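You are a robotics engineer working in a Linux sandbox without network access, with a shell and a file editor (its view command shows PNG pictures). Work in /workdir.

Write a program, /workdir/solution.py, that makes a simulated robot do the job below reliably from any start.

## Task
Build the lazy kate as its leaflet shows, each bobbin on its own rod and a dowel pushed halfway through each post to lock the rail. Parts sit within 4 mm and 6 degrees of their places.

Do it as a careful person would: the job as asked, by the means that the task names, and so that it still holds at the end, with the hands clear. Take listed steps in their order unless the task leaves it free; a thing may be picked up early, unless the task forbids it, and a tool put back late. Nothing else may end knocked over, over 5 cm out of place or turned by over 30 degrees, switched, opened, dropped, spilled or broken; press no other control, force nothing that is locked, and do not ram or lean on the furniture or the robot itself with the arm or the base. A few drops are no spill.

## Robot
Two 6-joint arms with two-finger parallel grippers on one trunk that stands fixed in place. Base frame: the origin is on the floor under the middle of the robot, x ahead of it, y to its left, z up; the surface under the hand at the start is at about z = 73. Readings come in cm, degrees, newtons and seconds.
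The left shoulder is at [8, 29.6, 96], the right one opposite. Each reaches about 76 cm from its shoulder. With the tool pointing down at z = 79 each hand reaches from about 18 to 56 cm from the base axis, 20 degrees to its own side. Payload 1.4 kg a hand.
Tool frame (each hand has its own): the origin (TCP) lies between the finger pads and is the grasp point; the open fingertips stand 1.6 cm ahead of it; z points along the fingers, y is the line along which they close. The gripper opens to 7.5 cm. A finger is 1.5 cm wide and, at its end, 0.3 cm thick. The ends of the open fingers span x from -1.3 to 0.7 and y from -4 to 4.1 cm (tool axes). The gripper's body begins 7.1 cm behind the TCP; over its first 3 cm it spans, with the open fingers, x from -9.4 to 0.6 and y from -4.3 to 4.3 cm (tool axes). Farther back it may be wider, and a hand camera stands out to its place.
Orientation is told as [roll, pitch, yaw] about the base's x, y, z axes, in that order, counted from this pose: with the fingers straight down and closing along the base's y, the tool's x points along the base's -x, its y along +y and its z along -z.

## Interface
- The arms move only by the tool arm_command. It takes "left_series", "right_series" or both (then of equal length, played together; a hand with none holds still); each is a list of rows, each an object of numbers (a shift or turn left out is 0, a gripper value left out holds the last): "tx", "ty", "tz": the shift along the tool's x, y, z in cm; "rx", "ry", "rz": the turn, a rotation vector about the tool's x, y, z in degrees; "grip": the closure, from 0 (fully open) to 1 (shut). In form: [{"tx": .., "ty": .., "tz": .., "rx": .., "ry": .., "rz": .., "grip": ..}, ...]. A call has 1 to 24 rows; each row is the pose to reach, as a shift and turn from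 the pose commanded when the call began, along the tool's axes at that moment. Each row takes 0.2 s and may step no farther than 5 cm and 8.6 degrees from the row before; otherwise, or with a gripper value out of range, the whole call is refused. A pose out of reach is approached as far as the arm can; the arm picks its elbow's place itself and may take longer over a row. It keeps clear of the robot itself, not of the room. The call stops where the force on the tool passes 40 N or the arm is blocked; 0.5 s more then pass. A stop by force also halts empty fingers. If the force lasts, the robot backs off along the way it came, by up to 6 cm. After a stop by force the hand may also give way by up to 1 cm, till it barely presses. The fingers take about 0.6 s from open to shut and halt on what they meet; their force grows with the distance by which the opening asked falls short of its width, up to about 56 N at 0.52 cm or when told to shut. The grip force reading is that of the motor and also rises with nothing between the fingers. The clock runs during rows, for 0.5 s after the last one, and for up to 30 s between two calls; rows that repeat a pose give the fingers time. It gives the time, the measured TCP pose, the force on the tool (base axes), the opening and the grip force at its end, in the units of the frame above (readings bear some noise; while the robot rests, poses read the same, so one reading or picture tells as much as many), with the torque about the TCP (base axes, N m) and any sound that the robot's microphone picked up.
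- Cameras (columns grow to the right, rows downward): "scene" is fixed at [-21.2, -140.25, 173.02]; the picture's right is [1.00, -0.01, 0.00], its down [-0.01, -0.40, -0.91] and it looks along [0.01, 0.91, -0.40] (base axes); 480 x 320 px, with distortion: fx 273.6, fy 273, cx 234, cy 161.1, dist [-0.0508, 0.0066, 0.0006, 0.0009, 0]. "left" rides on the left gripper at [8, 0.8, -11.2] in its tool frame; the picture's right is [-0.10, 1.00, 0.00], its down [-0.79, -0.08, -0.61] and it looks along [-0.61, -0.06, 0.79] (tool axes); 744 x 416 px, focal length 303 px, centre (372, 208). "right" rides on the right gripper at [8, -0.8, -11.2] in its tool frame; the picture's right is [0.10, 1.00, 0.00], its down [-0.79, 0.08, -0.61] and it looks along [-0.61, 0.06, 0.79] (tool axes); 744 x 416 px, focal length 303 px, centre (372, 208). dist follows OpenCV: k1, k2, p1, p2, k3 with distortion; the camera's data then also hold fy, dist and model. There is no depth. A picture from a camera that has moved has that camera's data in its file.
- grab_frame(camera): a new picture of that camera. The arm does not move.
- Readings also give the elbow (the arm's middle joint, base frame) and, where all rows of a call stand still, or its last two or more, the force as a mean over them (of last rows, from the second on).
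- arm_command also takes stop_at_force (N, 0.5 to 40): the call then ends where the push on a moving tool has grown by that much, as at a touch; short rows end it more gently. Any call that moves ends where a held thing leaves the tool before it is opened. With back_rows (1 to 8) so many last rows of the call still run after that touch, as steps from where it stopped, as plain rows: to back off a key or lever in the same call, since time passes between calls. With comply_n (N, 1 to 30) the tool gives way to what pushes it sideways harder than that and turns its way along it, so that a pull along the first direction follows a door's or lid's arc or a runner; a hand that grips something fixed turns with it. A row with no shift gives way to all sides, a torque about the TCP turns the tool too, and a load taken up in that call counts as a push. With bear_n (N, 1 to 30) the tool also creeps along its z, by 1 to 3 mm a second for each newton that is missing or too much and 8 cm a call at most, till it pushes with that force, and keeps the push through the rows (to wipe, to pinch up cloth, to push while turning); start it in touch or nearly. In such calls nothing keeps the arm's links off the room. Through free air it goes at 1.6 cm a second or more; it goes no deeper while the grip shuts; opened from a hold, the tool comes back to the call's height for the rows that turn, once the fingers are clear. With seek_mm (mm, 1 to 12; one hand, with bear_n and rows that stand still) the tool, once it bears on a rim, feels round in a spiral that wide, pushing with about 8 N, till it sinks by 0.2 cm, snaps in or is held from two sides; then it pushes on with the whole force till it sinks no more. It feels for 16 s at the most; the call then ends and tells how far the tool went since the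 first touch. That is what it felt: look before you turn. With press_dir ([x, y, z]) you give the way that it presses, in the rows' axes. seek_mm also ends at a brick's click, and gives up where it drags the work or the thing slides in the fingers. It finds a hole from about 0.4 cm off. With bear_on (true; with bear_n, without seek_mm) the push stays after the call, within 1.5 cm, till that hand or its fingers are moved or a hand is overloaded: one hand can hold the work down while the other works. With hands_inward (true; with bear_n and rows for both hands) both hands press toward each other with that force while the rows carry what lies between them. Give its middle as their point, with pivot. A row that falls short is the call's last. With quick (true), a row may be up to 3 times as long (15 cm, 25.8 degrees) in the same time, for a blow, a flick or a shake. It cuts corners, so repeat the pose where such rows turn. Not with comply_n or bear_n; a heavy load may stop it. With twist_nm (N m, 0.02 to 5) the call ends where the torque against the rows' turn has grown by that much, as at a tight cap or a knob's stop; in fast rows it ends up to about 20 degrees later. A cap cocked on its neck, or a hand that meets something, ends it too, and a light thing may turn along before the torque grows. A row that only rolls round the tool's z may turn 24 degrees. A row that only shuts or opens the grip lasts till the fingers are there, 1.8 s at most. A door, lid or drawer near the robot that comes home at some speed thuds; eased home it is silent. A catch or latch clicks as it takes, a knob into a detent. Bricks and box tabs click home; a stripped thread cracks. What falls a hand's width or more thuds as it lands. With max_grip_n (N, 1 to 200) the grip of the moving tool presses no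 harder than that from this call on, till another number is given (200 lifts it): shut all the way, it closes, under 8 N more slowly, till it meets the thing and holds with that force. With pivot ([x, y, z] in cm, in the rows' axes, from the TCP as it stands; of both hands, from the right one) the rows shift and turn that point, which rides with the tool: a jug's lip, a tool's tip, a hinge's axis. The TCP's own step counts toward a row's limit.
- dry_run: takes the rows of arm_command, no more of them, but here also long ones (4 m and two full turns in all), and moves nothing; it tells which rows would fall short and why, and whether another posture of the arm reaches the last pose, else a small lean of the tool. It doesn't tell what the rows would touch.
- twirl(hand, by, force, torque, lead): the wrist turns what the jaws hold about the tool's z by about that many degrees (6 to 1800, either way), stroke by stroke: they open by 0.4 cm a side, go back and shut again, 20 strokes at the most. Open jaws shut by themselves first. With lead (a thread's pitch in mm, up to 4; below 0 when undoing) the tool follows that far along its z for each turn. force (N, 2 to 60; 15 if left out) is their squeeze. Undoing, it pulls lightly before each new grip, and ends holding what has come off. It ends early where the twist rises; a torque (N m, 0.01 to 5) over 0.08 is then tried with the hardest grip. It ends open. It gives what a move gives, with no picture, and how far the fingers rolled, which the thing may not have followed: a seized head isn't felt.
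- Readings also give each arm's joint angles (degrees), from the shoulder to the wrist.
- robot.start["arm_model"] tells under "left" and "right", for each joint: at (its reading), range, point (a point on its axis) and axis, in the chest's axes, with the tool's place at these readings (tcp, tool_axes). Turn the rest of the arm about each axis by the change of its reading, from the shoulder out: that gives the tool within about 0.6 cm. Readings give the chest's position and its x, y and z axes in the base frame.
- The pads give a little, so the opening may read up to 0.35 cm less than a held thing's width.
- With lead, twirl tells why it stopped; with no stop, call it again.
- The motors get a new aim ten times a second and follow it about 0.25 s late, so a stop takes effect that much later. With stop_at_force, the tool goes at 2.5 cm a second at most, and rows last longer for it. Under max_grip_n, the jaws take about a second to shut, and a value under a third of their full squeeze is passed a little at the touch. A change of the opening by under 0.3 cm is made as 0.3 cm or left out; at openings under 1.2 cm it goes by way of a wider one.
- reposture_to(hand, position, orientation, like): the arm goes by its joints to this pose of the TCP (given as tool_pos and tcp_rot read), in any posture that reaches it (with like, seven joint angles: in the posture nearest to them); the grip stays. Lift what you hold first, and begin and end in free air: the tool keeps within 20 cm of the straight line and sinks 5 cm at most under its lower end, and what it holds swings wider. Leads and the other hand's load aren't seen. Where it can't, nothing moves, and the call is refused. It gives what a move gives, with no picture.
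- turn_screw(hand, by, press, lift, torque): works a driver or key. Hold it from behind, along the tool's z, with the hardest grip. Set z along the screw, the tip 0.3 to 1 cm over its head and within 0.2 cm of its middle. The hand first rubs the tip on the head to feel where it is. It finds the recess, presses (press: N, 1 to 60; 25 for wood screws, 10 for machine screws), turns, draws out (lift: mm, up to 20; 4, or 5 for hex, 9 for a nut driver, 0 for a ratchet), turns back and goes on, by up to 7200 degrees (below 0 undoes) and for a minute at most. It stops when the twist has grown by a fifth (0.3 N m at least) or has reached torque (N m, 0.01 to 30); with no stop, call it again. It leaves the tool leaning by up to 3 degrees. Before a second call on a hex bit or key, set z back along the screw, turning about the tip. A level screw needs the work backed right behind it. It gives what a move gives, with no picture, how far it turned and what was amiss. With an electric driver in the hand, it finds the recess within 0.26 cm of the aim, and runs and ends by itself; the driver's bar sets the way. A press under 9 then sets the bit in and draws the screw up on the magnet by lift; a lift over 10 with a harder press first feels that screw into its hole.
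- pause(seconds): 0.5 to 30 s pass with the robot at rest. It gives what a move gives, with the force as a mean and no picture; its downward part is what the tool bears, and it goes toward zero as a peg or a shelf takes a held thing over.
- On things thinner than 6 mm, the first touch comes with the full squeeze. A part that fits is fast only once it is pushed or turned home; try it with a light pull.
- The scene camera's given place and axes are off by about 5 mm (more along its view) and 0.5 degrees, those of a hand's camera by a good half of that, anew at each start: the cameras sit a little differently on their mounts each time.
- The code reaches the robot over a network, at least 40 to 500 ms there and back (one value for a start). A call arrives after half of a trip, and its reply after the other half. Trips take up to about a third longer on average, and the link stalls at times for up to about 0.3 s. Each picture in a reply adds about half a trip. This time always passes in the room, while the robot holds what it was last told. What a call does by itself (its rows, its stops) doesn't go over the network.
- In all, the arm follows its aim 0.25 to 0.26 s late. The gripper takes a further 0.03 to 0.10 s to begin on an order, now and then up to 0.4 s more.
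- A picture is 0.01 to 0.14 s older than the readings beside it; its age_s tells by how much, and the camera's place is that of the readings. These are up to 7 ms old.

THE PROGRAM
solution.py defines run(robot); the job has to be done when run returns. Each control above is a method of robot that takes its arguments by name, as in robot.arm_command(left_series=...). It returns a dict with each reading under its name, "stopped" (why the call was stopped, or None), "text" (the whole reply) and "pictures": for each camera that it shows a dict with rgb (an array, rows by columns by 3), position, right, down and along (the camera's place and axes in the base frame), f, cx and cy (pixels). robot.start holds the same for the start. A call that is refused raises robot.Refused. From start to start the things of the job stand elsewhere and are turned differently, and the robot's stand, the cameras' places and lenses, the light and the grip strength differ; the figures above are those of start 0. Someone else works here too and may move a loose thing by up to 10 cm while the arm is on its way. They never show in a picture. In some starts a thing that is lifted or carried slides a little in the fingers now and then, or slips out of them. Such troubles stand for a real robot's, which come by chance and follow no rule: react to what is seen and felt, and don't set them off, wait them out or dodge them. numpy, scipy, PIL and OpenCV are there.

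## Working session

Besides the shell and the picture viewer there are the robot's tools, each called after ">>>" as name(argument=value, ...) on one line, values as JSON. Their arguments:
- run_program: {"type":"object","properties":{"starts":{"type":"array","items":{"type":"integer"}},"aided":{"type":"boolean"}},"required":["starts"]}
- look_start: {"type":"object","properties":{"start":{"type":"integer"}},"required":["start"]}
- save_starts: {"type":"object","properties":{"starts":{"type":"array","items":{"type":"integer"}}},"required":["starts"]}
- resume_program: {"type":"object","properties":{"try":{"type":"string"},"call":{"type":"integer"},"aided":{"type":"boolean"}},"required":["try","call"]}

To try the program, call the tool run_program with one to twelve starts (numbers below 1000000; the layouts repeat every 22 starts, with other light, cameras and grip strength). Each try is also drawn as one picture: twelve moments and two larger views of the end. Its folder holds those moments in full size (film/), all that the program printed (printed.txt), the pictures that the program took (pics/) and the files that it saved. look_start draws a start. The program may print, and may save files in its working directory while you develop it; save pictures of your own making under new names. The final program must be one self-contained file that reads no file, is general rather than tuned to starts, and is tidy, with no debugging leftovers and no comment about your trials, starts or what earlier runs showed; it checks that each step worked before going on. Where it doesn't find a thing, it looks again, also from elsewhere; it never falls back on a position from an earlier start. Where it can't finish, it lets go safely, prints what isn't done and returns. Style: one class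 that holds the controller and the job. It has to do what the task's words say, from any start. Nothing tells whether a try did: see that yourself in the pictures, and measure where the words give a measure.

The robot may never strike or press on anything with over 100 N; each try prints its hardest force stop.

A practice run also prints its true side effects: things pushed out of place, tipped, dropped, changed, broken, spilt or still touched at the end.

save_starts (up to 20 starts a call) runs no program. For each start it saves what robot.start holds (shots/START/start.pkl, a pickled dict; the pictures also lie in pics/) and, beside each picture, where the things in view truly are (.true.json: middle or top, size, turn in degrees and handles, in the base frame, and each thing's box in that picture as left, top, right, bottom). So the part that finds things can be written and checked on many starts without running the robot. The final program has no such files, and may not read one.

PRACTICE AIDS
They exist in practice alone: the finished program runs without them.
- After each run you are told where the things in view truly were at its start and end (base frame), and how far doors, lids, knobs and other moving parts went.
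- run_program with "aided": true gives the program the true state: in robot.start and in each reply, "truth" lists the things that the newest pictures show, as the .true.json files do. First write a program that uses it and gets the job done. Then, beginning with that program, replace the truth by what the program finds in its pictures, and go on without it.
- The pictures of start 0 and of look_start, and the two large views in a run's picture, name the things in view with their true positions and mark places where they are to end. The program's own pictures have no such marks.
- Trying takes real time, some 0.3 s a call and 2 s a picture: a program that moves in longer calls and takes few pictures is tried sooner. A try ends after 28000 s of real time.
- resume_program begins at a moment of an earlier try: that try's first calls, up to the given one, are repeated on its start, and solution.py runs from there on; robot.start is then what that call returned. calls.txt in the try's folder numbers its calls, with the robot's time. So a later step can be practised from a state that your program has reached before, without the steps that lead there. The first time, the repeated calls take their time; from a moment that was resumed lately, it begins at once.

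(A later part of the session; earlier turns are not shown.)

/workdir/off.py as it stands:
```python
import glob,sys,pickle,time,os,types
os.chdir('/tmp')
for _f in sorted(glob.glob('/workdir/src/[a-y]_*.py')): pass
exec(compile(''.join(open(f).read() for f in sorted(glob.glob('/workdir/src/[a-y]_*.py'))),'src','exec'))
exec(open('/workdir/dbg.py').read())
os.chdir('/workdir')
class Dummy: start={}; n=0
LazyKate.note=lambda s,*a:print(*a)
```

```bash
cd /workdir && cat lg; ls runs | tail -15; awk -F'[][]' '$2>=205 && $2<=262' runs/025_start20/notes.txt | grep -v anchor | cut -c1-230
```

```text
#!/bin/bash
grep -E "STEP|SURVEY|PLAN|CONFIRM|TROUBLE|SLID|GRIP F|ERR|OFF|miss|Traceback|Error|STOP${2:+|$2}" $(ls -d /workdir/runs/$1* | head -1)/notes.txt | cut -c1-${W:-210}
024_start7
024_start8
024_start9
025_start0
025_start10
025_start11
025_start12
025_start18
025_start19
025_start2
025_start20
025_start21
025_start3
025_start6
025_start7
[205] t=319.9 left n=1 {'max_grip_n': 200} tool=[ 1.   -6.68  8.42] F=[0.3, -0.2, 1.0] gap=4.9 
[206] t=322.2 left n=8  tool=[ 0.42 -4.48 13.03] F=[4.0, -2.1, -0.5] gap=4.9 
[208] seated washer [(0.97, 64, -0.05), (0.95, 66, -0.05), (0.97, 65, -0.05)]
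[208] sight rod True 0.7 187 [-0.02 -0.12 -0.    0.9  -0.17 -0.  ]
[208] CONFIRM washer True height=-0.05 aside=0.04 angle=1.64 rise=0.00 est [ 1.24 -7.03  2.6 ] true [ 1.3 -7.   2.6] tilt 0 axial 0.02
[208] STEP washer ck_208.pkl t=322.2 cpu=43
[210] sight rod True 0.71 133 [-0.24 -0.21 -0.02  1.26 -2.02 -0.02]
[210] SURVEY 2 [-0.02  0.05  0.  ] est [ 0.96 -0.21  7.98] true [ 1.  -0.2  8. ] tilt 2
[210] route left 0 5.4 3
[211] t=329.7 left n=24  tool=[-0.8  -0.76 18.72] F=[-2.4, 2.6, -1.5] gap=4.9 
[212] t=331.1 left n=4  tool=[-0.45 -0.45 18.44] F=[3.4, -1.8, 1.2] gap=4.9 
[213] sight rod True 0.67 221 [-0.25 -0.18 -0.02  1.32 -2.   -0.01]
[213] SURVEY 3 [-0.01  0.01  0.  ] est [ 0.95 -0.18  7.98] true [ 1.  -0.2  8. ] tilt 2
[213] PLAN washer left 7.1 grip [-0.61  0.35  0.96] toolz [ 0.61 -0.35 -0.71] drop 3 stop None
[213] route left 0 1.3 3
[214] t=336.9 left n=22  tool=[-14.21  32.62   5.64] F=[2.0, 1.2, -1.9] gap=4.9 
[215] t=337.9 left n=1 {'max_grip_n': 200} tool=[-14.1   32.63   5.61] F=[0.5, 1.3, -1.4] gap=5.91 
[216] sight washer True 0.87 67 [ 0.04 -0.03 -0.04  0.01  0.01 -0.  ]
[217] t=339.9 left n=5  tool=[-12.12  31.64   3.71] F=[-2.0, -0.2, 1.3] gap=5.91 
[218] sight washer True 0.83 65 [ 0.07 -0.06 -0.03  0.1   0.22 -0.  ]
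[219] t=342.0 left n=6 {'stop_at_force': 15} tool=[-10.58  30.8    1.76] F=[-2.0, 0.1, 1.8] gap=5.91 
[219] miss [-0.01  0.01  0.04]
[220] t=344.0 left n=1 {'max_grip_n': 20} tool=[-10.52  30.87   1.71] F=[0.3, 0.3, 0.7] gap=4.09 
[221] t=345.9 left n=6  tool=[-10.62  30.86   4.55] F=[0.4, 0.1, -1.7] gap=4.09 
[222] SLID [-0.38 -0.07  0.45  0.2  -0.33  0.97] 19 23
[222] held own washer True 1.0 39 [-0.19  0.16  0.06  0.37  0.17  0.34]
[222] PLAN washer left 3.4 grip [-1.08  0.69  0.97] toolz [ 0.61 -0.36 -0.71] drop 3 stop None
[222] route left 0 0.0 4
[223] t=350.6 left n=17  tool=[-0.65 -0.08 18.95] F=[-2.9, 1.6, -0.5] gap=4.09 
[223] route right 0 0.0 2
[224] t=353.2 right n=10  tool=[ 11.82 -10.    19.18] F=[-6.6, -1.5, -0.5] gap=7.5 
[226] held own washer True 1.0 39 [-0.12  0.03  0.04  0.01  0.28 -0.01]
[226] held witness washer None 0.73 11 [-0.34  0.09  0.15  0.21  0.59  0.03]
[226] steady rod 0.55 149 [ 0.07  0.   -0.01 -0.03  0.02 -0.01]
[226] OFF height=15.65 aside=0.27 angle=0.38 rise=0.00 est [ 0.58 -0.56 18.28] true [-0.1 -0.4 18.5] tilt 1 | host est [ 1.02 -0.18  7.97] true [ 1.  -0.2  8. ] tilt 2 doubt [-0.01  0.01  0.  ]
[227] t=356.5 left n=9 {'stop_at_force': 15} tool=[-0.51 -0.04 18.45] F=[-1.1, -0.6, 1.9] gap=4.09 
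[229] held own washer True 0.98 40 [-0.04  0.06 -0.01  0.22  0.15  0.42]
[229] held witness washer None 0.75 12 [-0.25  0.07  0.1   0.28  0.39  0.06]
[229] steady rod 0.61 155 [ 0.02 -0.02 -0.   -0.02  0.   -0.02]
[229] OFF height=15.06 aside=0.06 angle=0.06 rise=0.00 est [ 0.72 -0.39 17.69] true [ 0.1 -0.1 17.8] tilt 0 | host est [ 1.04 -0.2   7.97] true [ 1.  -0.2  8. ] tilt 2 doubt [-0.01  0.01  0.  ]
[230] t=359.7 left n=9 {'stop_at_force': 15} tool=[-0.45 -0.04 17.05] F=[-0.2, -0.5, 1.7] gap=4.09 
[232] held own washer True 0.95 40 [-0.02  0.06  0.    0.08  0.08  0.51]
[232] held witness washer None 1.0 10 [-0.28  0.09  0.12 -0.05  0.41  0.12]
[232] steady rod 0.61 163 [ 0.   -0.01  0.01 -0.   -0.01 -0.01]
[232] OFF height=13.68 aside=0.04 angle=0.12 rise=0.00 est [ 0.79 -0.34 16.32] true [ 0.2 -0.1 16.4] tilt 0 | host est [ 1.04 -0.21  7.99] true [ 1.  -0.2  8. ] tilt 2 doubt [-0.01  0.01  0.  ]
[232] ERR [ 0.04 -0.02  0.  ]
[233] t=363.9 left n=14 {'stop_at_force': 12} tool=[ 0.22 -0.33 16.21] F=[-0.9, 0.1, 3.8] gap=4.09 
[235] held own washer True 1.0 39 [-0.01  0.03  0.02 -0.12 -0.13  0.26]
[235] held witness washer True 0.65 17 [-0.06  0.04  0.1  -0.59  0.13  0.12]
[235] sight rod True 0.68 153 [ 0.19 -0.38 -0.    2.76  1.14 -0.02]
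[235] OFF height=13.02 aside=0.13 angle=2.51 rise=0.00 est [ 1.43 -0.65 15.67] true [ 0.9 -0.5 15.7] tilt 2 | host est [ 1.39 -0.38  8.  ] true [ 1.4 -0.4  8. ] tilt 3 doubt [-0.04  0.01  0.  ]
[236] t=367.1 left n=8 {'stop_at_force': 20} tool=[-0.02 -0.31 18.05] F=[-1.2, 1.4, -1.1] gap=4.09 
[236] TROUBLE the washer does not go in
[236] AGAIN washer 
[236] route left 0 0.0 2
[237] t=370.7 left n=15  tool=[-18.11  26.4   28.65] F=[2.1, 0.4, 0.4] gap=4.09 
[239] sight rod True 0.51 125 [ 0.02 -0.33  0.    2.44  0.01 -0.01]
[239] SURVEY 2 [-0.07  0.11  0.  ] est [ 1.22 -0.33  8.  ] true [ 1.2 -0.2  8. ] tilt 2
[239] route right 0 0.3 2
[240] t=374.4 right n=12  tool=[-0.84 -3.91 18.18] F=[2.4, 1.1, -0.3] gap=7.5 
[241] sight rod True 0.5 243 [-0.02 -0.24  0.02  2.13 -0.21  0.  ]
[241] SURVEY 3 [0.01 0.03 0.  ] est [ 1.18 -0.24  8.02] true [ 1.2 -0.2  8. ] tilt 2
[241] PLAN washer left 3.5 grip [-0.99  0.6   0.92] toolz [ 0.27 -0.04 -0.96] drop 3 stop None
[241] route right 0 5.0 2
[242] t=378.9 right n=17  tool=[-18.55 -41.4   28.08] F=[1.9, 0.0, 0.9] gap=7.5 
[242] route left 0 0.1 2
[243] t=382.4 left n=14  tool=[-0.39 -0.25 18.95] F=[-1.1, 0.3, 0.7] gap=4.09 
[243] route right 0 0.0 2
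[244] t=386.4 right n=17  tool=[ 11.36 -10.3   18.99] F=[-6.6, -0.8, -2.0] gap=7.5 
[246] held own washer True 1.0 39 [-0.02  0.01 -0.03  0.28  0.15 -0.02]
[246] held witness washer None 0.62 13 [-0.15  0.05  0.09  0.5   0.25  0.03]
[246] steady rod 0.62 150 [-0.01  0.02 -0.   -0.12  0.    0.  ]
[246] OFF height=15.49 aside=0.46 angle=0.74 rise=0.00 est [ 0.7  -0.6  18.15] true [ 0.2 -0.4 18.3] tilt 1 | host est [ 1.17 -0.24  8.02] true [ 1.2 -0.2  8. ] tilt 2 doubt [0.01 0.03 0.  ]
[247] t=389.7 left n=9 {'stop_at_force': 15} tool=[ 0.11 -0.44 18.32] F=[-0.4, 1.3, 2.5] gap=4.09 
[249] held own washer True 1.0 39 [ 0.01  0.01 -0.    0.06  0.01  0.09]
[249] held witness washer None 0.71 14 [-0.2   0.06  0.09  0.43  0.45  0.06]
[249] steady rod 0.65 149 [-0.01  0.01 -0.02 -0.09 -0.01  0.01]
[249] OFF height=14.96 aside=0.26 angle=0.21 rise=0.00 est [ 1.23 -0.74 17.61] true [ 0.7 -0.6 17.7] tilt 0 | host est [ 1.17 -0.24  8.  ] true [ 1.2 -0.2  8. ] tilt 2 doubt [0.01 0.03 0.  ]
[250] t=393.0 left n=9 {'stop_at_force': 15} tool=[ 0.06 -0.19 17.06] F=[0.9, 0.7, 1.3] gap=4.09 
[252] held own washer True 1.0 39 [-0.01  0.03  0.    0.12 -0.01  0.16]
[252] held witness washer None 0.67 15 [-0.17  0.06  0.1  -0.13  0.22  0.11]
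[252] steady rod 0.72 158 [ 0.01 -0.01  0.   -0.03 -0.01 -0.01]
[252] OFF height=13.71 aside=0.06 angle=0.29 rise=0.00 est [ 1.2  -0.49 16.36] true [ 0.7 -0.3 16.5] tilt 0 | host est [ 1.17 -0.25  8.  ] true [ 1.2 -0.2  8. ] tilt 2 doubt [0.01 0.03 0.  ]
[252] ERR [ 0.02 -0.06  0.  ]
[253] t=397.3 left n=14 {'stop_at_force': 12} tool=[ 0.65 -0.44 16.16] F=[0.1, 0.7, 5.1] gap=4.09 
[255] held own washer True 1.0 39 [ 0.02  0.02  0.02  0.1  -0.13  0.19]
[255] held witness washer None 0.53 15 [-0.18  0.05  0.09 -0.2   0.15  0.08]
[255] sight rod True 0.51 146 [ 0.   -0.29  0.    2.13  0.31  0.01]
[255] OFF height=12.97 aside=0.65 angle=2.80 rise=0.00 est [ 1.87 -0.73 15.62] true [ 1.4 -0.5 15.7] tilt 3 | host est [ 1.2  -0.29  8.  ] true [ 1.5 -0.4  8. ] tilt 4 doubt [-0.03  0.02  0.  ]
[256] t=400.5 left n=8 {'stop_at_force': 20} tool=[-0.36 -0.15 17.86] F=[1.4, -0.2, -1.0] gap=4.09 
[256] TROUBLE the washer does not go in
[256] AGAIN washer 
[256] route left 0 0.0 2
[257] t=404.1 left n=15  tool=[-18.16  26.44  28.54] F=[1.9, 0.6, 1.7] gap=4.09 
[259] sight rod True 0.62 125 [-0.   -0.25  0.    1.8  -0.02 -0.  ]
[259] SURVEY 2 [-0.05  0.09  0.  ] est [ 1.2  -0.25  8.  ] true [ 1.2 -0.2  8. ] tilt 2
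[259] route right 0 0.0 3
[260] t=408.7 right n=17  tool=[-2.54 -1.57 18.43] F=[-0.1, 0.2, 1.4] gap=7.5 
[261] sight rod True 0.65 240 [-0.03 -0.2  -0.    1.89 -0.    0.01]
[261] SURVEY 3 [-0.02 -0.    0.  ] est [ 1.17 -0.2   8.  ] true [ 1.2 -0.2  8. ] tilt 2
[261] PLAN washer left 3.5 grip [-0.99  0.58  0.93] toolz [ 0.28 -0.04 -0.96] drop 3 stop None
[261] route right 0 2.4 2
[262] t=413.4 right n=18  tool=[-18.61 -41.56  27.66] F=[0.3, -0.4, 1.2] gap=7.5 
[262] route left 0 0.0 2
```

```bash
cd /workdir && W=220 ./lg 025_start20 | head -90; cat show2.py; cat offlib.py
```

```text
[6] STEP post ck_6.pkl t=7.1 cpu=1
[19] PLAN post left 9.6 grip [0. 0. 9.] toolz [ 0.64  0.   -0.77] drop 0.0 stop None
[25] miss [-0.1  -0.17  0.07]
[28] SLID [0.58 0.01 0.86 0.6  0.58 0.08] 16 41
[28] PLAN post left 4.6 grip [-0.1  -0.02 10.04] toolz [ 0.64  0.   -0.77] drop 0.0 stop None
[32] OFF height=5.76 aside=0.04 angle=2.35 rise=0.00 est [  1.19 -12.76  14.56] true [  1.2 -12.8  14.4] tilt 3 | host est [ 0.  -0.   1.2] true [0.  0.  1.2] tilt 0 doubt [-0.    0.02  0.  ]
[35] OFF height=3.73 aside=0.15 angle=0.91 rise=0.00 est [  1.2  -12.66  12.52] true [  1.2 -12.7  12.3] tilt 1 | host est [ 0.   -0.01  1.2 ] true [0.  0.  1.2] tilt 0 doubt [-0.02  0.    0.  ]
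[38] OFF height=2.21 aside=0.08 angle=0.37 rise=0.00 est [  1.27 -12.81  11.01] true [  1.3 -12.8  10.9] tilt 0 | host est [ 0.  -0.   1.2] true [0.  0.  1.2] tilt 0 doubt [-0.02  0.    0.  ]
[38] ERR [-0.01 -0.07  0.  ]
[41] OFF height=0.69 aside=0.04 angle=0.36 rise=0.00 est [  1.2  -12.76   9.49] true [  1.2 -12.8   9.5] tilt 0 | host est [0.01 0.01 1.2 ] true [0.  0.  1.2] tilt 0 doubt [-0.01 -0.    0.  ]
[44] OFF height=0.02 aside=0.01 angle=0.28 rise=0.00 est [  1.19 -12.78   8.81] true [  1.2 -12.8   8.8] tilt 0 | host est [0.01 0.01 1.2 ] true [0.  0.  1.2] tilt 0 doubt [-0.02  0.    0.  ]
[48] CONFIRM post True height=0.03 aside=0.02 angle=0.45 rise=0.00 est [  1.21 -12.78   8.82] true [  1.2 -12.8   8.8] tilt 0 axial 0.02
[48] STEP post ck_48.pkl t=70.3 cpu=15
[48] PLAN post left 9.9 grip [ 0.   0.  10.5] toolz [ 0.5   0.   -0.87] drop 0.0 stop None
[55] miss [0.02 0.06 0.04]
[58] PLAN post left 5.0 grip [ 0.09  0.   10.46] toolz [ 0.49  0.   -0.87] drop 0.0 stop None
[62] OFF height=5.96 aside=0.30 angle=0.32 rise=0.00 est [ 0.93 12.7  14.76] true [ 0.9 12.7 14.7] tilt 0 | host est [0.   0.01 1.2 ] true [0.  0.  1.2] tilt 0 doubt [-0.01 -0.    0.  ]
[65] OFF height=3.69 aside=0.11 angle=0.54 rise=0.00 est [ 1.27 12.72 12.49] true [ 1.3 12.7 12.4] tilt 0 | host est [0.   0.01 1.2 ] true [0.  0.  1.2] tilt 0 doubt [-0.01 -0.    0.  ]
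[68] OFF height=2.41 aside=0.10 angle=0.43 rise=0.00 est [ 1.2  12.9  11.21] true [ 1.2 12.9 11.2] tilt 0 | host est [0.  0.  1.2] true [0.  0.  1.2] tilt 0 doubt [-0.01 -0.    0.  ]
[68] ERR [ 0.09 -0.01  0.  ]
[71] OFF height=0.54 aside=0.06 angle=0.73 rise=0.00 est [ 1.25 12.83  9.35] true [ 1.2 12.8  9.5] tilt 0 | host est [0.01 0.   1.2 ] true [0.  0.  1.2] tilt 0 doubt [-0.01 -0.    0.  ]
[74] OFF height=-0.01 aside=0.05 angle=0.45 rise=0.00 est [ 1.18 12.84  8.8 ] true [ 1.2 12.8  8.8] tilt 0 | host est [ 0.  -0.   1.2] true [0.  0.  1.2] tilt 0 doubt [-0.01 -0.    0.  ]
[78] CONFIRM post True height=0.00 aside=0.04 angle=0.12 rise=0.00 est [ 1.19 12.83  8.8 ] true [ 1.2 12.8  8.8] tilt 0 axial 0.01
[78] STEP rod ck_78.pkl t=113.2 cpu=22
[78] PLAN rod left 10.3 grip [0. 0. 7.] toolz [ 0.77  0.   -0.64] drop 0.0 stop None
[84] miss [ 0.   -0.09  0.13]
[87] PLAN rod left 4.9 grip [-0.   -0.01  7.1 ] toolz [ 0.76 -0.   -0.65] drop 0.0 stop None
[92] OFF height=7.27 aside=0.23 angle=0.14 rise=0.00 est [ 0.99 -7.06 15.27] true [ 1.  -7.1 15.3] tilt 0 | host est [ 0.03 -0.02  1.2 ] true [0.  0.  1.2] tilt 0 doubt [0.01 0.02 0.  ]
[95] OFF height=3.88 aside=0.10 angle=0.25 rise=0.00 est [ 1.32 -7.04 11.87] true [ 1.3 -7.1 11.9] tilt 0 | host est [ 0.03 -0.02  1.19] true [0.  0.  1.2] tilt 0 doubt [-0.01  0.01  0.  ]
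[98] OFF height=2.49 aside=0.06 angle=0.27 rise=0.00 est [ 1.29 -7.04 10.48] true [ 1.3 -7.  10.5] tilt 0 | host est [ 0.04 -0.02  1.19] true [0.  0.  1.2] tilt 0 doubt [-0.01  0.01  0.  ]
[98] ERR [-0.01 -0.06  0.  ]
[99] t=149.0 left n=14 {'stop_at_force': 12} tool=[ 1.18 -7.02  9.29] F=[-5.7, 3.8, 3.4] gap=0.67 STOP stopped in row 14 (left hand): the force on the tool changed by as much as was asked; the commanded pose now lies on 
[101] OFF height=1.70 aside=0.06 angle=0.26 rise=0.00 est [ 1.27 -7.07  9.7 ] true [ 1.3 -7.1  9.7] tilt 0 | host est [ 0.03 -0.02  1.19] true [0.  0.  1.2] tilt 0 doubt [-0.01  0.01  0.  ]
[102] t=152.6 left n=6 {'bear_n': 12, 'seek_mm': 4} tool=[ 1.41 -7.18  7.6 ] F=[-1.4, 1.2, 4.1] gap=0.67 STOP stopped in row 6 (left hand): it sank and bears again, or is held from two sides; the commanded pose is now th
[104] OFF height=-0.02 aside=0.26 angle=1.37 rise=0.00 est [ 1.44 -7.18  7.98] true [ 1.5 -7.2  8. ] tilt 2 | host est [ 0.03 -0.03  1.19] true [0.  0.  1.2] tilt 0 doubt [-0.01  0.01  0.  ]
[107] OFF height=-0.03 aside=0.11 angle=0.32 rise=0.00 est [ 1.31 -7.11  7.96] true [ 1.4 -7.1  8. ] tilt 1 | host est [ 0.03 -0.03  1.19] true [0.  0.  1.2] tilt 0 doubt [-0.01  0.01  0.  ]
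[111] CONFIRM rod True height=-0.16 aside=0.02 angle=0.04 rise=0.00 est [ 1.22 -7.06  7.84] true [ 1.3 -7.1  8. ] tilt 0 axial 0.02
[111] STEP rod ck_111.pkl t=158.5 cpu=26
[111] PLAN rod left 10.4 grip [0. 0. 7.] toolz [ 0.62  0.17 -0.77] drop 0.0 stop None
[117] miss [0.   0.09 0.09]
[120] PLAN rod left 5.0 grip [0.21 0.05 7.05] toolz [ 0.61  0.17 -0.77] drop 0.0 stop None
[124] OFF height=7.56 aside=0.35 angle=0.77 rise=0.00 est [ 1.04  0.26 15.55] true [ 1.   0.2 15.6] tilt 1 | host est [ 0.03 -0.04  1.19] true [0.  0.  1.2] tilt 0 doubt [-0.01 -0.01  0.  ]
[127] OFF height=3.81 aside=0.19 angle=0.23 rise=0.00 est [ 1.36 -0.17 11.81] true [ 1.4 -0.1 11.8] tilt 0 | host est [ 0.03 -0.04  1.19] true [0.  0.  1.2] tilt 0 doubt [-0.01  0.    0.  ]
[130] OFF height=2.44 aside=0.06 angle=0.26 rise=0.00 est [ 1.17 -0.04 10.44] true [ 1.2 -0.1 10.4] tilt 0 | host est [ 0.03 -0.03  1.2 ] true [0.  0.  1.2] tilt 0 doubt [-0.    0.01  0.  ]
[130] ERR [ 0.    0.07 -0.  ]
[133] SLID [-0.    0.02 -0.09 -1.04  8.57 -1.16] 16 36
[133] OFF height=1.76 aside=0.88 angle=6.87 rise=0.00 est [ 1.97 -0.52  9.76] true [ 2.  -0.5  9.4] tilt 7 | host est [ 0.03 -0.03  1.2 ] true [0.  0.  1.2] tilt 0 doubt [-0.    0.01  0.  ]
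[136] OFF height=0.34 aside=0.76 angle=7.21 rise=0.00 est [ 1.82 -0.53  8.33] true [ 1.8 -0.5  8.2] tilt 6 | host est [ 0.04 -0.03  1.19] true [ 0.1 -0.1  1.2] tilt 0 doubt [-0.    0.01  0.  ]
[139] OFF height=0.09 aside=0.25 angle=1.06 rise=0.00 est [ 1.44 -0.19  8.08] true [ 1.5 -0.2  8. ] tilt 3 | host est [ 0.05 -0.03  1.19] true [ 0.1 -0.1  1.2] tilt 0 doubt [-0.01  0.01  0.  ]
[143] CONFIRM rod True height=-0.26 aside=0.25 angle=1.89 rise=0.00 est [ 1.04 -0.18  7.74] true [ 1.1 -0.2  8. ] tilt 2 axial 0.04
[143] STEP rod ck_143.pkl t=216.4 cpu=31
[143] PLAN rod left 9.8 grip [0. 0. 7.] toolz [ 0.74  0.2  -0.64] drop 0.0 stop None
[149] miss [ 0.33 -0.01 -0.06]
[153] PLAN rod left 4.5 grip [-0.05 -0.02  6.86] toolz [ 0.73  0.2  -0.65] drop 0.0 stop None
[157] OFF height=7.53 aside=0.10 angle=0.55 rise=0.00 est [ 1.21  6.85 15.54] true [ 1.2  6.8 15.5] tilt 1 | host est [ 0.03 -0.05  1.2 ] true [ 0.1 -0.1  1.2] tilt 0 doubt [0.01 0.03 0.  ]
[160] OFF height=3.68 aside=0.04 angle=0.42 rise=0.00 est [ 1.2   6.97 11.68] true [ 1.3  7.  11.7] tilt 0 | host est [ 0.03 -0.05  1.2 ] true [ 0.1 -0.1  1.2] tilt 0 doubt [-0.01 -0.    0.  ]
[163] OFF height=2.44 aside=0.02 angle=0.22 rise=0.00 est [ 1.25  6.94 10.45] true [ 1.3  7.  10.4] tilt 0 | host est [ 0.03 -0.05  1.2 ] true [ 0.1 -0.1  1.2] tilt 0 doubt [-0.01 -0.    0.  ]
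[163] ERR [-0.01 -0.01  0.  ]
[164] t=250.1 left n=14 {'stop_at_force': 12} tool=[1.43 6.95 9.08] F=[-0.1, -1.7, 3.3] gap=0.67 STOP stopped in row 13 (left hand): the force on the tool changed by as much as was asked; the commanded pose now lies on t
[166] SLID [-0.28 -0.06  0.4   0.54  7.21  1.07] 22 30
[166] OFF height=1.69 aside=0.79 angle=6.69 rise=0.00 est [2.02 6.87 9.7 ] true [1.5 6.9 9.7] tilt 2 | host est [ 0.03 -0.06  1.2 ] true [ 0.1 -0.1  1.2] tilt 0 doubt [-0.01 -0.    0.  ]
[169] OFF height=0.02 aside=0.38 angle=2.83 rise=0.00 est [1.39 7.29 8.02] true [1.2 7.3 8. ] tilt 3 | host est [ 0.02 -0.04  1.21] true [ 0.  -0.1  1.2] tilt 0 doubt [-0.01 -0.    0.  ]
[172] OFF height=0.04 aside=0.05 angle=0.60 rise=0.00 est [1.18 7.01 8.05] true [1.1 7.1 8. ] tilt 2 | host est [ 0.01 -0.05  1.21] true [ 0.  -0.1  1.2] tilt 0 doubt [-0.01 -0.    0.  ]
[176] CONFIRM rod True height=-0.17 aside=0.31 angle=2.84 rise=0.00 est [0.95 7.17 7.83] true [1.  7.2 8. ] tilt 3 axial 0.04
[176] STEP washer ck_176.pkl t=276.1 cpu=37
[178] SURVEY 2 [-0.02  0.01  0.  ] est [ 1.19 -7.08  8.  ] true [ 1.2 -7.1  8. ] tilt 0
[178] PLAN washer left 6.6 grip [-0.42  0.    1.16] toolz [ 0.42  0.   -0.91] drop 6 stop None
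[184] miss [-0.1  -0.02 -0.02]
[187] PLAN washer left 2.2 grip [-0.36  0.    1.08] toolz [ 0.42  0.   -0.91] drop 5 stop None
[192] OFF height=15.87 aside=0.16 angle=0.19 rise=0.00 est [ 1.37 -7.15 18.52] true [ 1.4 -7.  18.5] tilt 1 | host est [ 1.21 -7.07  8.01] true [ 1.2 -7.1  8. ] tilt 0 doubt [-0.02  0.01  0.  ]
[195] OFF height=14.71 aside=0.23 angle=1.09 rise=0.00 est [ 1.   -7.03 17.36] true [ 1.  -7.  17.3] tilt 1 | host est [ 1.2  -7.07  7.99] true [ 1.2 -7.1  8. ] tilt 0 doubt [-0.02  0.01  0.  ]
[198] OFF height=13.62 aside=0.09 angle=0.18 rise=0.00 est [ 1.23 -7.19 16.27] true [ 1.3 -7.1 16.3] tilt 1 | host est [ 1.21 -7.07  7.99] true [ 1.2 -7.1  8. ] tilt 0 doubt [-0.02  0.01  0.  ]
[198] ERR [-0.09 -0.01  0.  ]
[201] OFF height=12.35 aside=0.08 angle=0.56 rise=0.00 est [ 1.26 -7.2  15.01] true [ 1.3 -7.1 15. ] tilt 2 | host est [ 1.21 -7.06  8.03] true [ 1.2 -7.1  8. ] tilt 0 doubt [-0.    0.04  0.  ]
[204] OFF height=5.17 aside=0.08 angle=0.54 rise=0.00 est [ 1.2  -7.01  7.82] true [ 1.3 -7.   7.8] tilt 1 | host est [ 1.2 -7.1  8. ] true [ 1.2 -7.1  8. ] tilt 0 doubt [-0.01  0.09  0.  ]
[208] CONFIRM washer True height=-0.05 aside=0.04 angle=1.64 rise=0.00 est [ 1.24 -7.03  2.6 ] true [ 1.3 -7.   2.6] tilt 0 axial 0.02
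[208] STEP washer ck_208.pkl t=322.2 cpu=43
[210] SURVEY 2 [-0.02  0.05  0.  ] est [ 0.96 -0.21  7.98] true [ 1.  -0.2  8. ] tilt 2
[213] SURVEY 3 [-0.01  0.01  0.  ] est [ 0.95 -0.18  7.98] true [ 1.  -0.2  8. ] tilt 2
[213] PLAN washer left 7.1 grip [-0.61  0.35  0.96] toolz [ 0.61 -0.35 -0.71] drop 3 stop None
[219] miss [-0.01  0.01  0.04]
[222] SLID [-0.38 -0.07  0.45  0.2  -0.33  0.97] 19 23
[222] PLAN washer left 3.4 grip [-1.08  0.69  0.97] toolz [ 0.61 -0.36 -0.71] drop 3 stop None
[226] OFF height=15.65 aside=0.27 angle=0.38 rise=0.00 est [ 0.58 -0.56 18.28] true [-0.1 -0.4 18.5] tilt 1 | host est [ 1.02 -0.18  7.97] true [ 1.  -0.2  8. ] tilt 2 doubt [-0.01  0.01  0.  ]
[229] OFF height=15.06 aside=0.06 angle=0.06 rise=0.00 est [ 0.72 -0.39 17.69] true [ 0.1 -0.1 17.8] tilt 0 | host est [ 1.04 -0.2   7.97] true [ 1.  -0.2  8. ] tilt 2 doubt [-0.01  0.01  0.  ]
[232] OFF height=13.68 aside=0.04 angle=0.12 rise=0.00 est [ 0.79 -0.34 16.32] true [ 0.2 -0.1 16.4] tilt 0 | host est [ 1.04 -0.21  7.99] true [ 1.  -0.2  8. ] tilt 2 doubt [-0.01  0.01  0.  ]
[232] ERR [ 0.04 -0.02  0.  ]
[235] OFF height=13.02 aside=0.13 angle=2.51 rise=0.00 est [ 1.43 -0.65 15.67] true [ 0.9 -0.5 15.7] tilt 2 | host est [ 1.39 -0.38  8.  ] true [ 1.4 -0.4  8. ] tilt 3 doubt [-0.04  0.01  0.  ]
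[236] TROUBLE the washer does not go in
[239] SURVEY 2 [-0.07  0.11  0.  ] est [ 1.22 -0.33  8.  ] true [ 1.2 -0.2  8. ] tilt 2
# show2.py RUN partidx n...  -> raw crops with the estimate at the NEXT state drawn
exec(open('/workdir/offlib.py').read())
def rv(run):
    d=f'/workdir/runs/{run}'
    S=pickle.load(open(d+'/states.pkl','rb')); P=sorted((f for f in glob.glob(d+'/pics/*.png') if not os.path.basename(f).startswith('000_')),key=lambda f:int(os.path.basename(f).split('_')[0]))
    return d,S,P
if __name__=='__main__':
    ims=[]
    for spec in sys.argv[1:]:
        run,n=spec.split(':')[:2]; d,S,P=rv(run); v,s=get_view(S,P,int(n)); im=cv2.imread(v.file)
        if len(spec.split(':'))>2:
            x0,y0,x1,y1=map(int,spec.split(':')[2].split(',')); im=cv2.resize(im[y0:y1,x0:x1],(744,416),interpolation=cv2.INTER_CUBIC)
        cv2.putText(im,f'{run}:{n} {s["side"]}',(5,18),0,0.6,(0,255,255),2); ims.append(im)
    while len(ims)%2: ims.append(ims[0]*0)
    cv2.imwrite('/workdir/v/m.png',np.vstack([np.hstack(ims[i:i+2]) for i in range(0,len(ims),2)]))
exec(open('/workdir/off.py').read())
import json
def layout(s):
    st=pickle.load(open(f'/workdir/shots/{s}/start.pkl','rb'))
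    r=Dummy(); r.start=st
    k=LazyKate(r)
    T=json.load(open(f'/workdir/shots/{s}/pics/000_scene.true.json'))['things']
    for c in ('left','right'): T+=json.load(open(f'/workdir/shots/{s}/pics/000_{c}.true.json'))['things']
    g=[t for t in T if 'dowel' in t['name']]; K=np.array((g[0]['centre'][0]+12.5,max(t['centre'][1] for t in g)+24,73.9))
    for a in k.arms: a.foot=pose(-K); locate(a)
    k.unknown=[]; k.K=K
    for p in k.parts:
        if not p.loose: continue
        key={'rail':'top rail','peg':'tension peg'}.get(p.name,p.name.split()[0]+' plying')
        t=next((t for t in T if key in t['name']),None)
        if t is None: print('no truth',p.name); p.found=True; continue
        c=np.array(t['centre'])-K
        if p.name=='rail': R=turn((0,0,t['yaw']+90))
        elif t['tilt']: R=turn((0,0,t['yaw']+90))@turn((0,90,0))
        else: R=np.eye(3)
        p.frame=p.rest=pose(c,R)@pose(-p.middle); p.found=True; p.spread=LYING
    return k
def put(arm,tool):
    arm.read_joints=joints_for(arm,tool); arm.read=reading_for(arm,joints_for(arm,tool)); arm.read_joints=backward(arm.linkage,arm.read); locate(arm)
def tdesc(tool):
    z=tool[:3,2]; return 'tilt %.0f head %.0f'%(np.degrees(np.arccos(-z[2])),np.degrees(np.arctan2(z[1],z[0])))
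import zlib
def run_views(run):
    d=sorted(glob.glob(f'/workdir/runs/{run}*'))[0]
    S=pickle.load(open(d+'/states.pkl','rb')); P=sorted((f for f in glob.glob(d+'/pics/*.png') if not os.path.basename(f).startswith('000_')),key=lambda f:int(os.path.basename(f).split('_')[0]))
    return d,S,P
def get_view(S,P,n):
    s=next(s for s in S if s['n']==n); f=P[s['pic']-1]
    j=json.load(open(f[:-4]+'.json')); j['rgb']=cv2.imread(f)[:,:,::-1]; v=make_view(j); v.name=f'{n}.png'; v.file=f
    v.frame=s['frame']; v.hidden=np.unpackbits(np.frombuffer(zlib.decompress(s['hidden']),np.uint8))[:v.hidden.size].reshape(v.hidden.shape)>0
    return v,s
def set_state(k,s):
    for p,(f,fo) in zip(k.parts,s['parts']): p.frame=f; p.found=fo
    k.base.frame=s['base']
def load_ck(d):
    return restore(Dummy(),sorted(glob.glob(d+'/ck_*.pkl'),key=lambda f:int(f.split('_')[-1][:-4]))[-1])
_d=open('/workdir/dev.py').read(); exec(_d[_d.index('def draw('):])
```

```bash
cd /workdir && cat t22.py; cat off.py; python show2.py 025_start20:222 025_start20:231 025_start20:232 025_start20:187 && echo ok
```

```text
# refit a part in a given view and draw the fit: t22.py RUN:n:idx ...
exec(open('/workdir/offlib.py').read())
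LazyKate.note=lambda s,*a:print(*a)
ims=[]
for spec in sys.argv[1:]:
    run,n,i=spec.split(':'); d=f'/workdir/runs/{run}'
    S=pickle.load(open(d+'/states.pkl','rb')); P=sorted((f for f in glob.glob(d+'/pics/*.png') if not os.path.basename(f).startswith('000_')),key=lambda f:int(os.path.basename(f).split('_')[0]))
    k=load_ck(d); v,s=get_view(S,P,int(n)); set_state(k,s); v.arm=k.left if s['side']=='left' else k.right
    p=k.parts[int(i)]; p.rest=p.frame; p.spread=LYING; k.sight(p,[v],SHIFTED)
    c=np.clip(project(v,carry(p.frame,p.middle))[0],130,(744-130,416-130))
    ims.append(draw(v,[p],k.scene,(c[0]-130,c[1]-130,c[0]+130,c[1]+130),2.5))
sheet(ims,'v/m.png',2)
import glob,sys,pickle,time,os,types
os.chdir('/tmp')
for _f in sorted(glob.glob('/workdir/src/[a-y]_*.py')): pass
exec(compile(''.join(open(f).read() for f in sorted(glob.glob('/workdir/src/[a-y]_*.py'))),'src','exec'))
exec(open('/workdir/dbg.py').read())
os.chdir('/workdir')
class Dummy: start={}; n=0
LazyKate.note=lambda s,*a:print(*a)
ok
```

View /workdir/v/m.png

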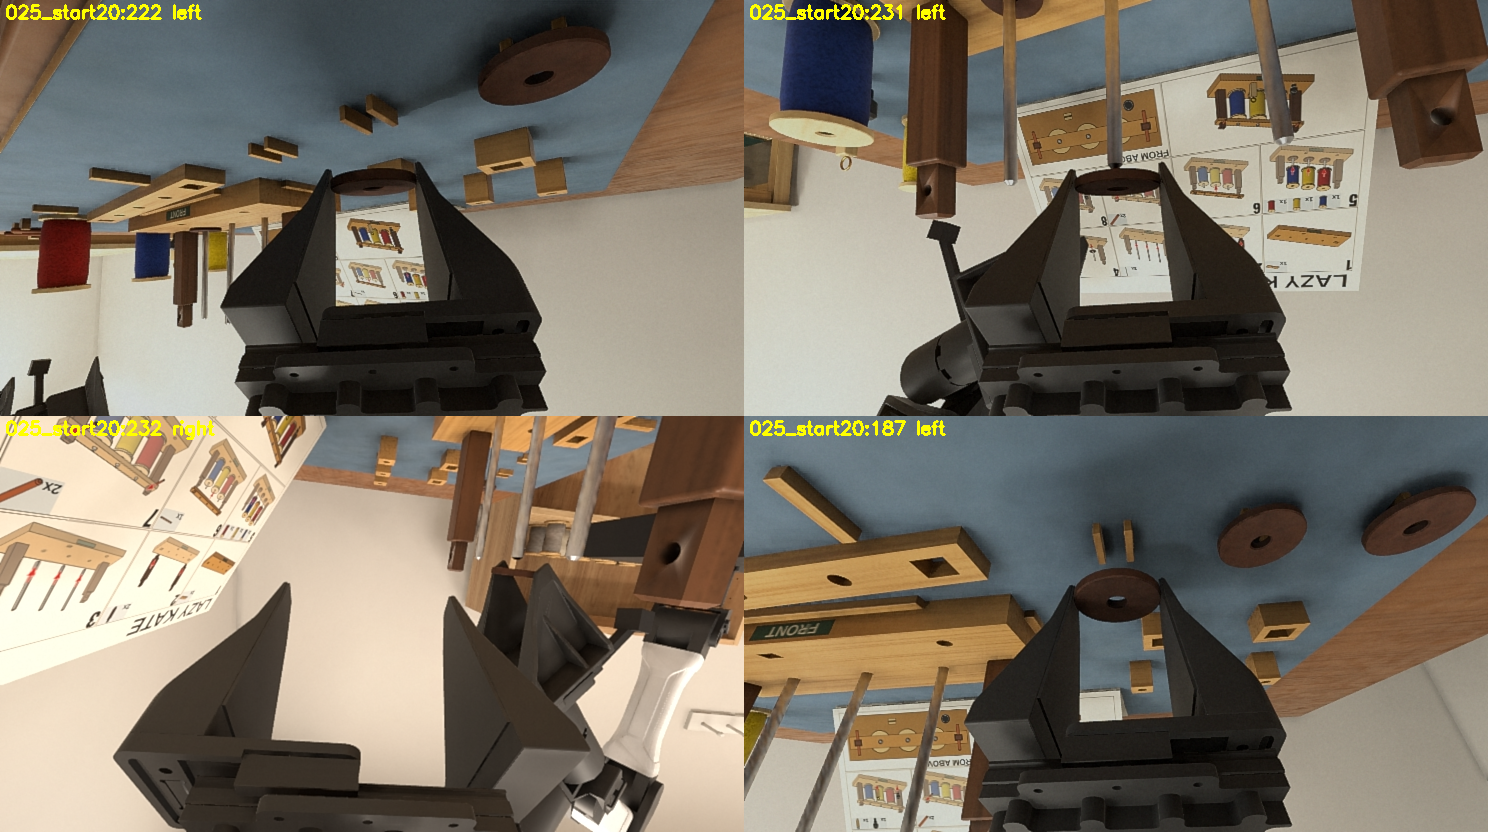

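```bash
cd /workdir && awk -F'[][]' '$2>=424 && $2<=510' runs/025_start20/notes.txt | grep -v -E "anchor|route|detect|sight|steady" | cut -c1-260; echo; awk -F'[][]' '$2>=335 && $2<=350' runs/025_start0/notes.txt | grep -v -E "anchor|route|detect|sight|steady" | cut -c1-260
```

```text
[424] t=706.7 left n=15  tool=[-4.57  5.37 17.13] F=[-0.8, 0.3, 0.5] gap=4.9 
[425] SURVEY 3 [-0.01 -0.    0.  ] est [ 1.24 -0.09  8.  ] true [ 1.2 -0.1  8. ] tilt 0
[425] PLAN yellow bobbin right 9.7 grip [0.   0.   9.75] toolz [ 0.71 -0.01 -0.7 ] drop 0.5 stop None
[426] t=708.0 right n=1 {'max_grip_n': 200} tool=[  9.46 -10.37  19.23] F=[0.7, -0.5, 0.1] gap=7.5 
[427] t=712.2 right n=18  tool=[ 13.1  -33.58  13.6 ] F=[3.4, 0.3, -0.9] gap=7.5 
[428] t=713.0 right n=1 {'max_grip_n': 200} tool=[ 13.1  -33.58  13.6 ] F=[2.6, 0.5, -1.0] gap=7.5 
[430] t=714.9 right n=5  tool=[ 15.58 -33.99  11.84] F=[-4.9, 0.3, 0.3] gap=7.5 
[432] t=717.1 right n=6 {'stop_at_force': 15} tool=[ 17.49 -33.85   9.75] F=[-3.0, -0.9, 0.6] gap=7.5 
[432] miss [ 0.07  0.06 -0.03]
[433] t=718.7 right n=1 {'max_grip_n': 40} tool=[ 17.66 -33.84   9.78] F=[-4.4, -0.3, -0.1] gap=5.4 
[434] t=721.0 right n=6  tool=[ 17.49 -33.84  12.31] F=[0.7, -0.4, -0.7] gap=1.51 STOP stopped in row 6 (right hand): the held thing left the tool; the commanded pose is now the measured one stopped in row 6 (right hand): the held thing left the tool; the comm
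[435] TROUBLE the yellow bobbin slipped in the right hand
[435] AGAIN yellow bobbin 
[436] t=725.9 right n=10  tool=[ -2.82 -33.08  27.36] F=[1.9, -0.5, 0.5] gap=0.08 
[438] t=727.9 right n=5  tool=[  4.72 -37.88  25.82] F=[-5.8, 0.1, -2.0] gap=0.08 
[441] SURVEY 2 [-0.05 -0.01  0.  ] est [ 1.21 -0.09  8.  ] true [ 1.2 -0.1  8. ] tilt 0
[442] t=734.4 left n=24  tool=[ 0.16  4.55 22.62] F=[0.1, 0.5, 0.8] gap=4.9 
[443] t=735.8 left n=4  tool=[ 0.37  2.95 17.81] F=[-0.3, 0.7, 0.7] gap=4.9 
[444] SURVEY 3 [-0.01 -0.    0.  ] est [ 1.23 -0.08  8.02] true [ 1.2 -0.1  8. ] tilt 0
[444] PLAN yellow bobbin right 9.7 grip [0.   0.   9.75] toolz [ 0.71 -0.03 -0.7 ] drop 0.5 stop None
[445] t=738.6 right n=8  tool=[ 13.22 -33.71  13.64] F=[3.1, 0.5, 0.2] gap=0.08 
[446] t=739.8 right n=1 {'max_grip_n': 200} tool=[ 13.21 -33.72  13.57] F=[0.0, -0.1, -0.4] gap=7.25 
[448] t=741.7 right n=5  tool=[ 15.49 -33.8   11.67] F=[-6.1, -1.1, 0.6] gap=7.25 
[450] t=743.9 right n=6 {'stop_at_force': 15} tool=[ 17.25 -34.18   9.78] F=[-4.4, -0.8, -0.2] gap=7.25 
[450] miss [ 0.04 -0.05  0.05]
[451] t=745.8 right n=1 {'max_grip_n': 40} tool=[ 17.39 -34.28   9.84] F=[-1.8, -0.2, 0.8] gap=5.29 
[452] t=748.7 right n=6  tool=[ 17.3  -34.24  12.37] F=[0.0, -0.1, 0.2] gap=0.7 STOP stopped in row 6 (right hand): the held thing left the tool; the commanded pose is now the measured one stopped in row 6 (right hand): the held thing left the tool; the comman
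[453] TROUBLE the yellow bobbin slipped in the right hand
[453] AGAIN yellow bobbin 
[454] t=753.5 right n=10  tool=[ -5.69 -24.5   24.17] F=[3.7, 0.6, 0.9] gap=0.0 
[457] SURVEY 2 [-0.    0.03  0.  ] est [ 1.22 -0.01  8.  ] true [ 1.2 -0.1  8. ] tilt 0
[457] PLAN yellow bobbin right 9.7 grip [0.   0.   9.75] toolz [ 0.71 -0.03 -0.71] drop 0.5 stop None
[458] t=757.3 right n=9  tool=[ 12.98 -33.62  13.89] F=[-0.1, -0.1, 1.6] gap=0.0 
[459] t=758.5 right n=1 {'max_grip_n': 200} tool=[ 13.07 -33.67  13.78] F=[1.9, 0.8, -0.6] gap=7.28 
[461] t=760.4 right n=5  tool=[ 15.28 -34.12  11.57] F=[-3.4, -0.1, 0.1] gap=7.28 
[463] t=762.8 right n=6 {'stop_at_force': 15} tool=[ 17.21 -34.38   9.8 ] F=[-4.1, 0.3, 1.1] gap=7.28 
[463] miss [ 0.11  0.12 -0.02]
[464] t=764.7 right n=1 {'max_grip_n': 40} tool=[ 17.32 -34.37   9.81] F=[-0.5, 0.8, 0.3] gap=5.38 
[465] t=766.7 right n=7  tool=[ 17.19 -34.35  12.07] F=[0.2, 0.3, -1.0] gap=5.38 
[466] held own yellow bobbin True 0.92 126 [ 0.04  0.07  0.01  0.35 -0.13 -0.08]
[466] PLAN yellow bobbin right 4.7 grip [ 0.18 -0.03  9.82] toolz [ 0.7  -0.02 -0.71] drop 0.5 stop None
[467] t=771.2 left n=15  tool=[-17.93  26.19  28.53] F=[1.0, -0.3, 1.2] gap=4.9 
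[468] t=775.8 right n=20  tool=[ 1.25 -0.2  28.34] F=[-2.4, -2.2, -2.5] gap=5.38 
[469] t=779.3 left n=14  tool=[-2.53 15.1  22.42] F=[-2.1, -1.9, -0.4] gap=4.9 
[471] held own yellow bobbin True 0.82 126 [ 0.03 -0.01 -0.02  0.09  0.1   0.04]
[471] held witness yellow bobbin True 0.96 72 [ 0.1   0.11 -0.04 -0.11  0.31  0.07]
[471] OFF height=15.69 aside=0.12 angle=0.43 rise=0.00 est [ 1.19 -0.17 23.59] true [ 1.2 -0.1 23.6] tilt 0 | host est [ 1.22 -0.01  7.99] true [ 1.2 -0.1  8. ] tilt 0 doubt [-0.    0.03  0.  ]
[472] t=783.2 right n=9 {'stop_at_force': 15} tool=[ 1.13 -0.13 26.74] F=[4.9, 5.0, 1.2] gap=5.38 
[474] SLID [-0.02 -0.01  0.12 -0.11  0.76  0.09] 60 69
[474] held own yellow bobbin True 0.83 124 [-0.05 -0.07  0.07  0.58 -0.47  0.02]
[474] held witness yellow bobbin True 0.82 85 [ 0.04  0.12 -0.08 -0.1   0.23 -0.02]
[474] OFF height=13.91 aside=0.25 angle=1.04 rise=0.00 est [ 0.99 -0.21 21.8 ] true [ 1.  -0.1 21.9] tilt 1 | host est [ 1.22 -0.01  7.98] true [ 1.2 -0.1  8. ] tilt 0 doubt [-0.    0.03  0.  ]
[475] t=787.3 right n=9 {'stop_at_force': 15} tool=[ 1.27 -0.01 25.94] F=[4.2, 4.1, 1.3] gap=5.38 
[477] held own yellow bobbin True 0.84 124 [-0.03 -0.05  0.04  0.13 -0.15  0.02]
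[477] held witness yellow bobbin True 0.7 91 [ 0.02  0.08 -0.05 -0.04  0.14 -0.01]
[477] OFF height=13.18 aside=0.03 angle=0.25 rise=0.00 est [ 1.21 -0.03 21.07] true [ 1.2  0.  21.2] tilt 1 | host est [1.23 0.   7.98] true [ 1.2 -0.1  8. ] tilt 0 doubt [-0.    0.03  0.  ]
[477] ERR [ 0.04 -0.03  0.  ]
[478] t=794.1 right n=24 {'stop_at_force': 12} tool=[ 1.13  0.19 24.92] F=[-2.2, -2.8, -1.6] gap=5.38 
[479] t=798.1 right n=17 {'stop_at_force': 12} tool=[ 1.18  0.01 24.55] F=[1.0, 1.1, 0.7] gap=5.38 
[481] held own yellow bobbin True 0.82 125 [-0.03 -0.1   0.02  0.1  -0.1   0.04]
[481] held witness yellow bobbin True 0.75 97 [ 0.08  0.02  0.09 -0.21  0.29  0.1 ]
[481] OFF height=11.79 aside=0.11 angle=0.13 rise=0.00 est [ 1.21 -0.16 19.69] true [ 1.2 -0.1 19.7] tilt 1 | host est [ 1.23 -0.01  8.  ] true [ 1.2 -0.1  8. ] tilt 0 doubt [-0.12  0.55  0.  ]
[482] t=805.0 right n=20 {'stop_at_force': 12} tool=[ 1.39  0.18 13.46] F=[0.4, -0.5, 1.0] gap=5.38 
[484] held own yellow bobbin True 0.86 125 [-0.05 -0.03  0.03  0.01  0.17 -0.02]
[484] held witness yellow bobbin True 0.62 74 [ 0.08  0.07 -0.04 -0.16  0.05  0.03]
[484] OFF height=0.64 aside=0.11 angle=0.59 rise=0.00 est [1.33 0.03 8.56] true [1.4 0.1 8.6] tilt 1 | host est [1.26 0.   8.03] true [1.4 0.1 8. ] tilt 2 doubt [0.07 0.08 0.  ]
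[485] t=807.5 right n=1 {'max_grip_n': 200} tool=[ 1.64  0.31 13.41] F=[-1.7, -0.9, 0.1] gap=6.16 
[486] t=809.7 right n=8  tool=[-1.01 -2.24 17.16] F=[2.5, 3.0, -0.1] gap=6.16 
[488] seated yellow bobbin [(0.83, 193, -0.01), (0.83, 194, -0.01), (0.83, 193, -0.01)]
[488] CONFIRM yellow bobbin True height=-0.01 aside=0.12 angle=0.15 rise=0.00 est [ 1.19 -0.14  7.89] true [ 1.2 -0.1  7.9] tilt 0 axial 0.01
[488] STEP blue bobbin ck_488.pkl t=809.7 cpu=93
[490] SURVEY 2 [-0.03 -0.01  0.  ] est [ 1.22 -7.05  8.  ] true [ 1.2 -7.1  8. ] tilt 0
[491] t=817.4 right n=22  tool=[ -5.81 -11.06  18.12] F=[-1.4, -1.8, 0.0] gap=6.16 
[492] SURVEY 3 [-0.01 -0.01  0.  ] est [ 1.26 -7.04  8.  ] true [ 1.2 -7.1  8. ] tilt 0
[492] PLAN blue bobbin right 9.1 grip [0.   0.   9.75] toolz [ 0.69  0.18 -0.7 ] drop 1.0 stop None
[493] t=823.0 right n=22  tool=[ -3.8  -23.79  13.64] F=[-1.3, -0.8, 1.1] gap=6.16 
[494] t=823.8 right n=1 {'max_grip_n': 200} tool=[ -3.82 -23.79  13.59] F=[-2.3, -0.7, -0.1] gap=7.28 
[496] t=826.0 right n=5  tool=[ -1.65 -23.27  11.55] F=[-3.1, -1.1, 1.2] gap=7.28 
[498] t=828.3 right n=6 {'stop_at_force': 15} tool=[  0.3  -22.6    9.86] F=[-0.5, 0.2, 1.0] gap=7.28 
[498] miss [ 0.21 -0.03 -0.07]
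[499] t=830.2 right n=1 {'max_grip_n': 40} tool=[  0.31 -22.6    9.84] F=[-0.3, -0.9, 2.8] gap=5.46 
[500] t=832.0 right n=6  tool=[  0.06 -22.69  12.35] F=[-0.2, 0.2, -2.9] gap=5.46 
[501] held own blue bobbin True 0.93 126 [ 0.05 -0.05 -0.06 -0.5  -0.01  0.04]
[501] PLAN blue bobbin right 4.2 grip [0.15 0.06 9.9 ] toolz [ 0.69  0.17 -0.7 ] drop 1.0 stop None
[502] t=835.2 right n=21  tool=[ -3.18 -23.2   28.28] F=[0.2, 0.3, 0.6] gap=2.16 STOP stopped in row 6 (right hand): the held thing left the tool; the commanded pose is now the measured one heard: thud | stopped in row 6 (right hand): the held thing left the t
[503] TROUBLE the blue bobbin slipped in the right hand
[503] AGAIN blue bobbin 
[504] t=839.8 right n=9  tool=[-25.03 -18.53  22.44] F=[0.8, 1.8, 1.2] gap=0.0 
[506] t=843.4 right n=10  tool=[ -1.74 -18.65  14.43] F=[-2.9, -1.4, -0.9] gap=0.0 
[509] SURVEY 2 [-0.03 -0.02  0.  ] est [ 1.21 -7.01  8.01] true [ 1.2 -7.1  8. ] tilt 0
[510] t=846.7 left n=8  tool=[-2.56 -0.55 20.79] F=[-2.7, 1.2, -0.9] gap=4.9 

[336] SURVEY 2 [-0.03 -0.01  0.  ] est [ 1.22 -7.02  8.  ] true [ 1.2 -7.   8. ] tilt 0
[336] PLAN blue bobbin right 9.2 grip [0.   0.   9.75] toolz [ 0.71  0.18 -0.69] drop 1.0 stop None
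[337] t=537.2 right n=14  tool=[ -0.32 -26.97  13.43] F=[0.0, 0.5, 1.9] gap=6.29 
[338] t=538.2 right n=1 {'max_grip_n': 200} tool=[ -0.28 -26.99  13.46] F=[-2.1, -0.9, 0.6] gap=7.28 
[340] t=540.3 right n=4  tool=[  1.44 -26.35  11.46] F=[-3.2, -1.1, 0.2] gap=7.28 
[342] t=542.8 right n=6 {'stop_at_force': 15} tool=[  3.19 -25.93   9.72] F=[-3.0, -0.8, 0.8] gap=7.28 
[342] miss [-0.13  0.04  0.14]
[343] t=544.7 right n=1 {'max_grip_n': 40} tool=[  3.37 -25.95   9.77] F=[-2.9, -0.9, 0.9] gap=5.37 
[344] t=546.6 right n=6  tool=[  3.28 -25.98  12.38] F=[0.6, -0.6, -2.7] gap=5.37 
[345] held own blue bobbin True 0.94 119 [ 0.01 -0.04  0.02 -0.42  0.15 -0.  ]
[345] PLAN blue bobbin right 4.1 grip [-0.05 -0.    9.79] toolz [ 0.68  0.17 -0.71] drop 1.0 stop None
[346] t=549.9 right n=17  tool=[  2.32 -18.71  28.44] F=[-0.3, -0.6, 0.8] gap=1.96 STOP stopped in row 7 (right hand): the held thing left the tool; the commanded pose is now the measured one heard: thud | stopped in row 7 (right hand): the held thing left the
[347] TROUBLE the blue bobbin slipped in the right hand
[347] AGAIN blue bobbin 
[348] t=554.9 right n=10  tool=[-22.42 -21.    22.47] F=[1.4, 1.5, 1.5] gap=0.0 
[350] t=557.3 right n=5  tool=[-14.07 -21.6   21.36] F=[-1.7, -0.9, -1.3] gap=0.0 
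```

```bash
cd /workdir && grep -h -E "slipped|lost from" runs/02[2-5]_*/notes.txt | sed 's/^\[[0-9]*\] //' | sort | uniq -c; grep -c -E "slipped" runs/02[2-5]_*/notes.txt | grep -v ':0'; python show2.py 025_start20:431 025_start20:436 025_start20:449 025_start20:500 && echo ok
```

```text
      2 TROUBLE the blue bobbin slipped in the right hand
      1 TROUBLE the post slipped in the left hand
      1 TROUBLE the washer slipped from the left hand
      2 TROUBLE the yellow bobbin slipped in the right hand
runs/024_start11/notes.txt:1
runs/025_start0/notes.txt:1
runs/025_start20/notes.txt:3
runs/025_start3/notes.txt:1Traceback (most recent call last):
  File "/workdir/show2.py", line 10, in <module>
    run,n=spec.split(':')[:2]; d,S,P=rv(run); v,s=get_view(S,P,int(n)); im=cv2.imread(v.file)
                                                  ~~~~~~~~^^^^^^^^^^^^
  File "<string>", line 33, in get_view
StopIteration
```

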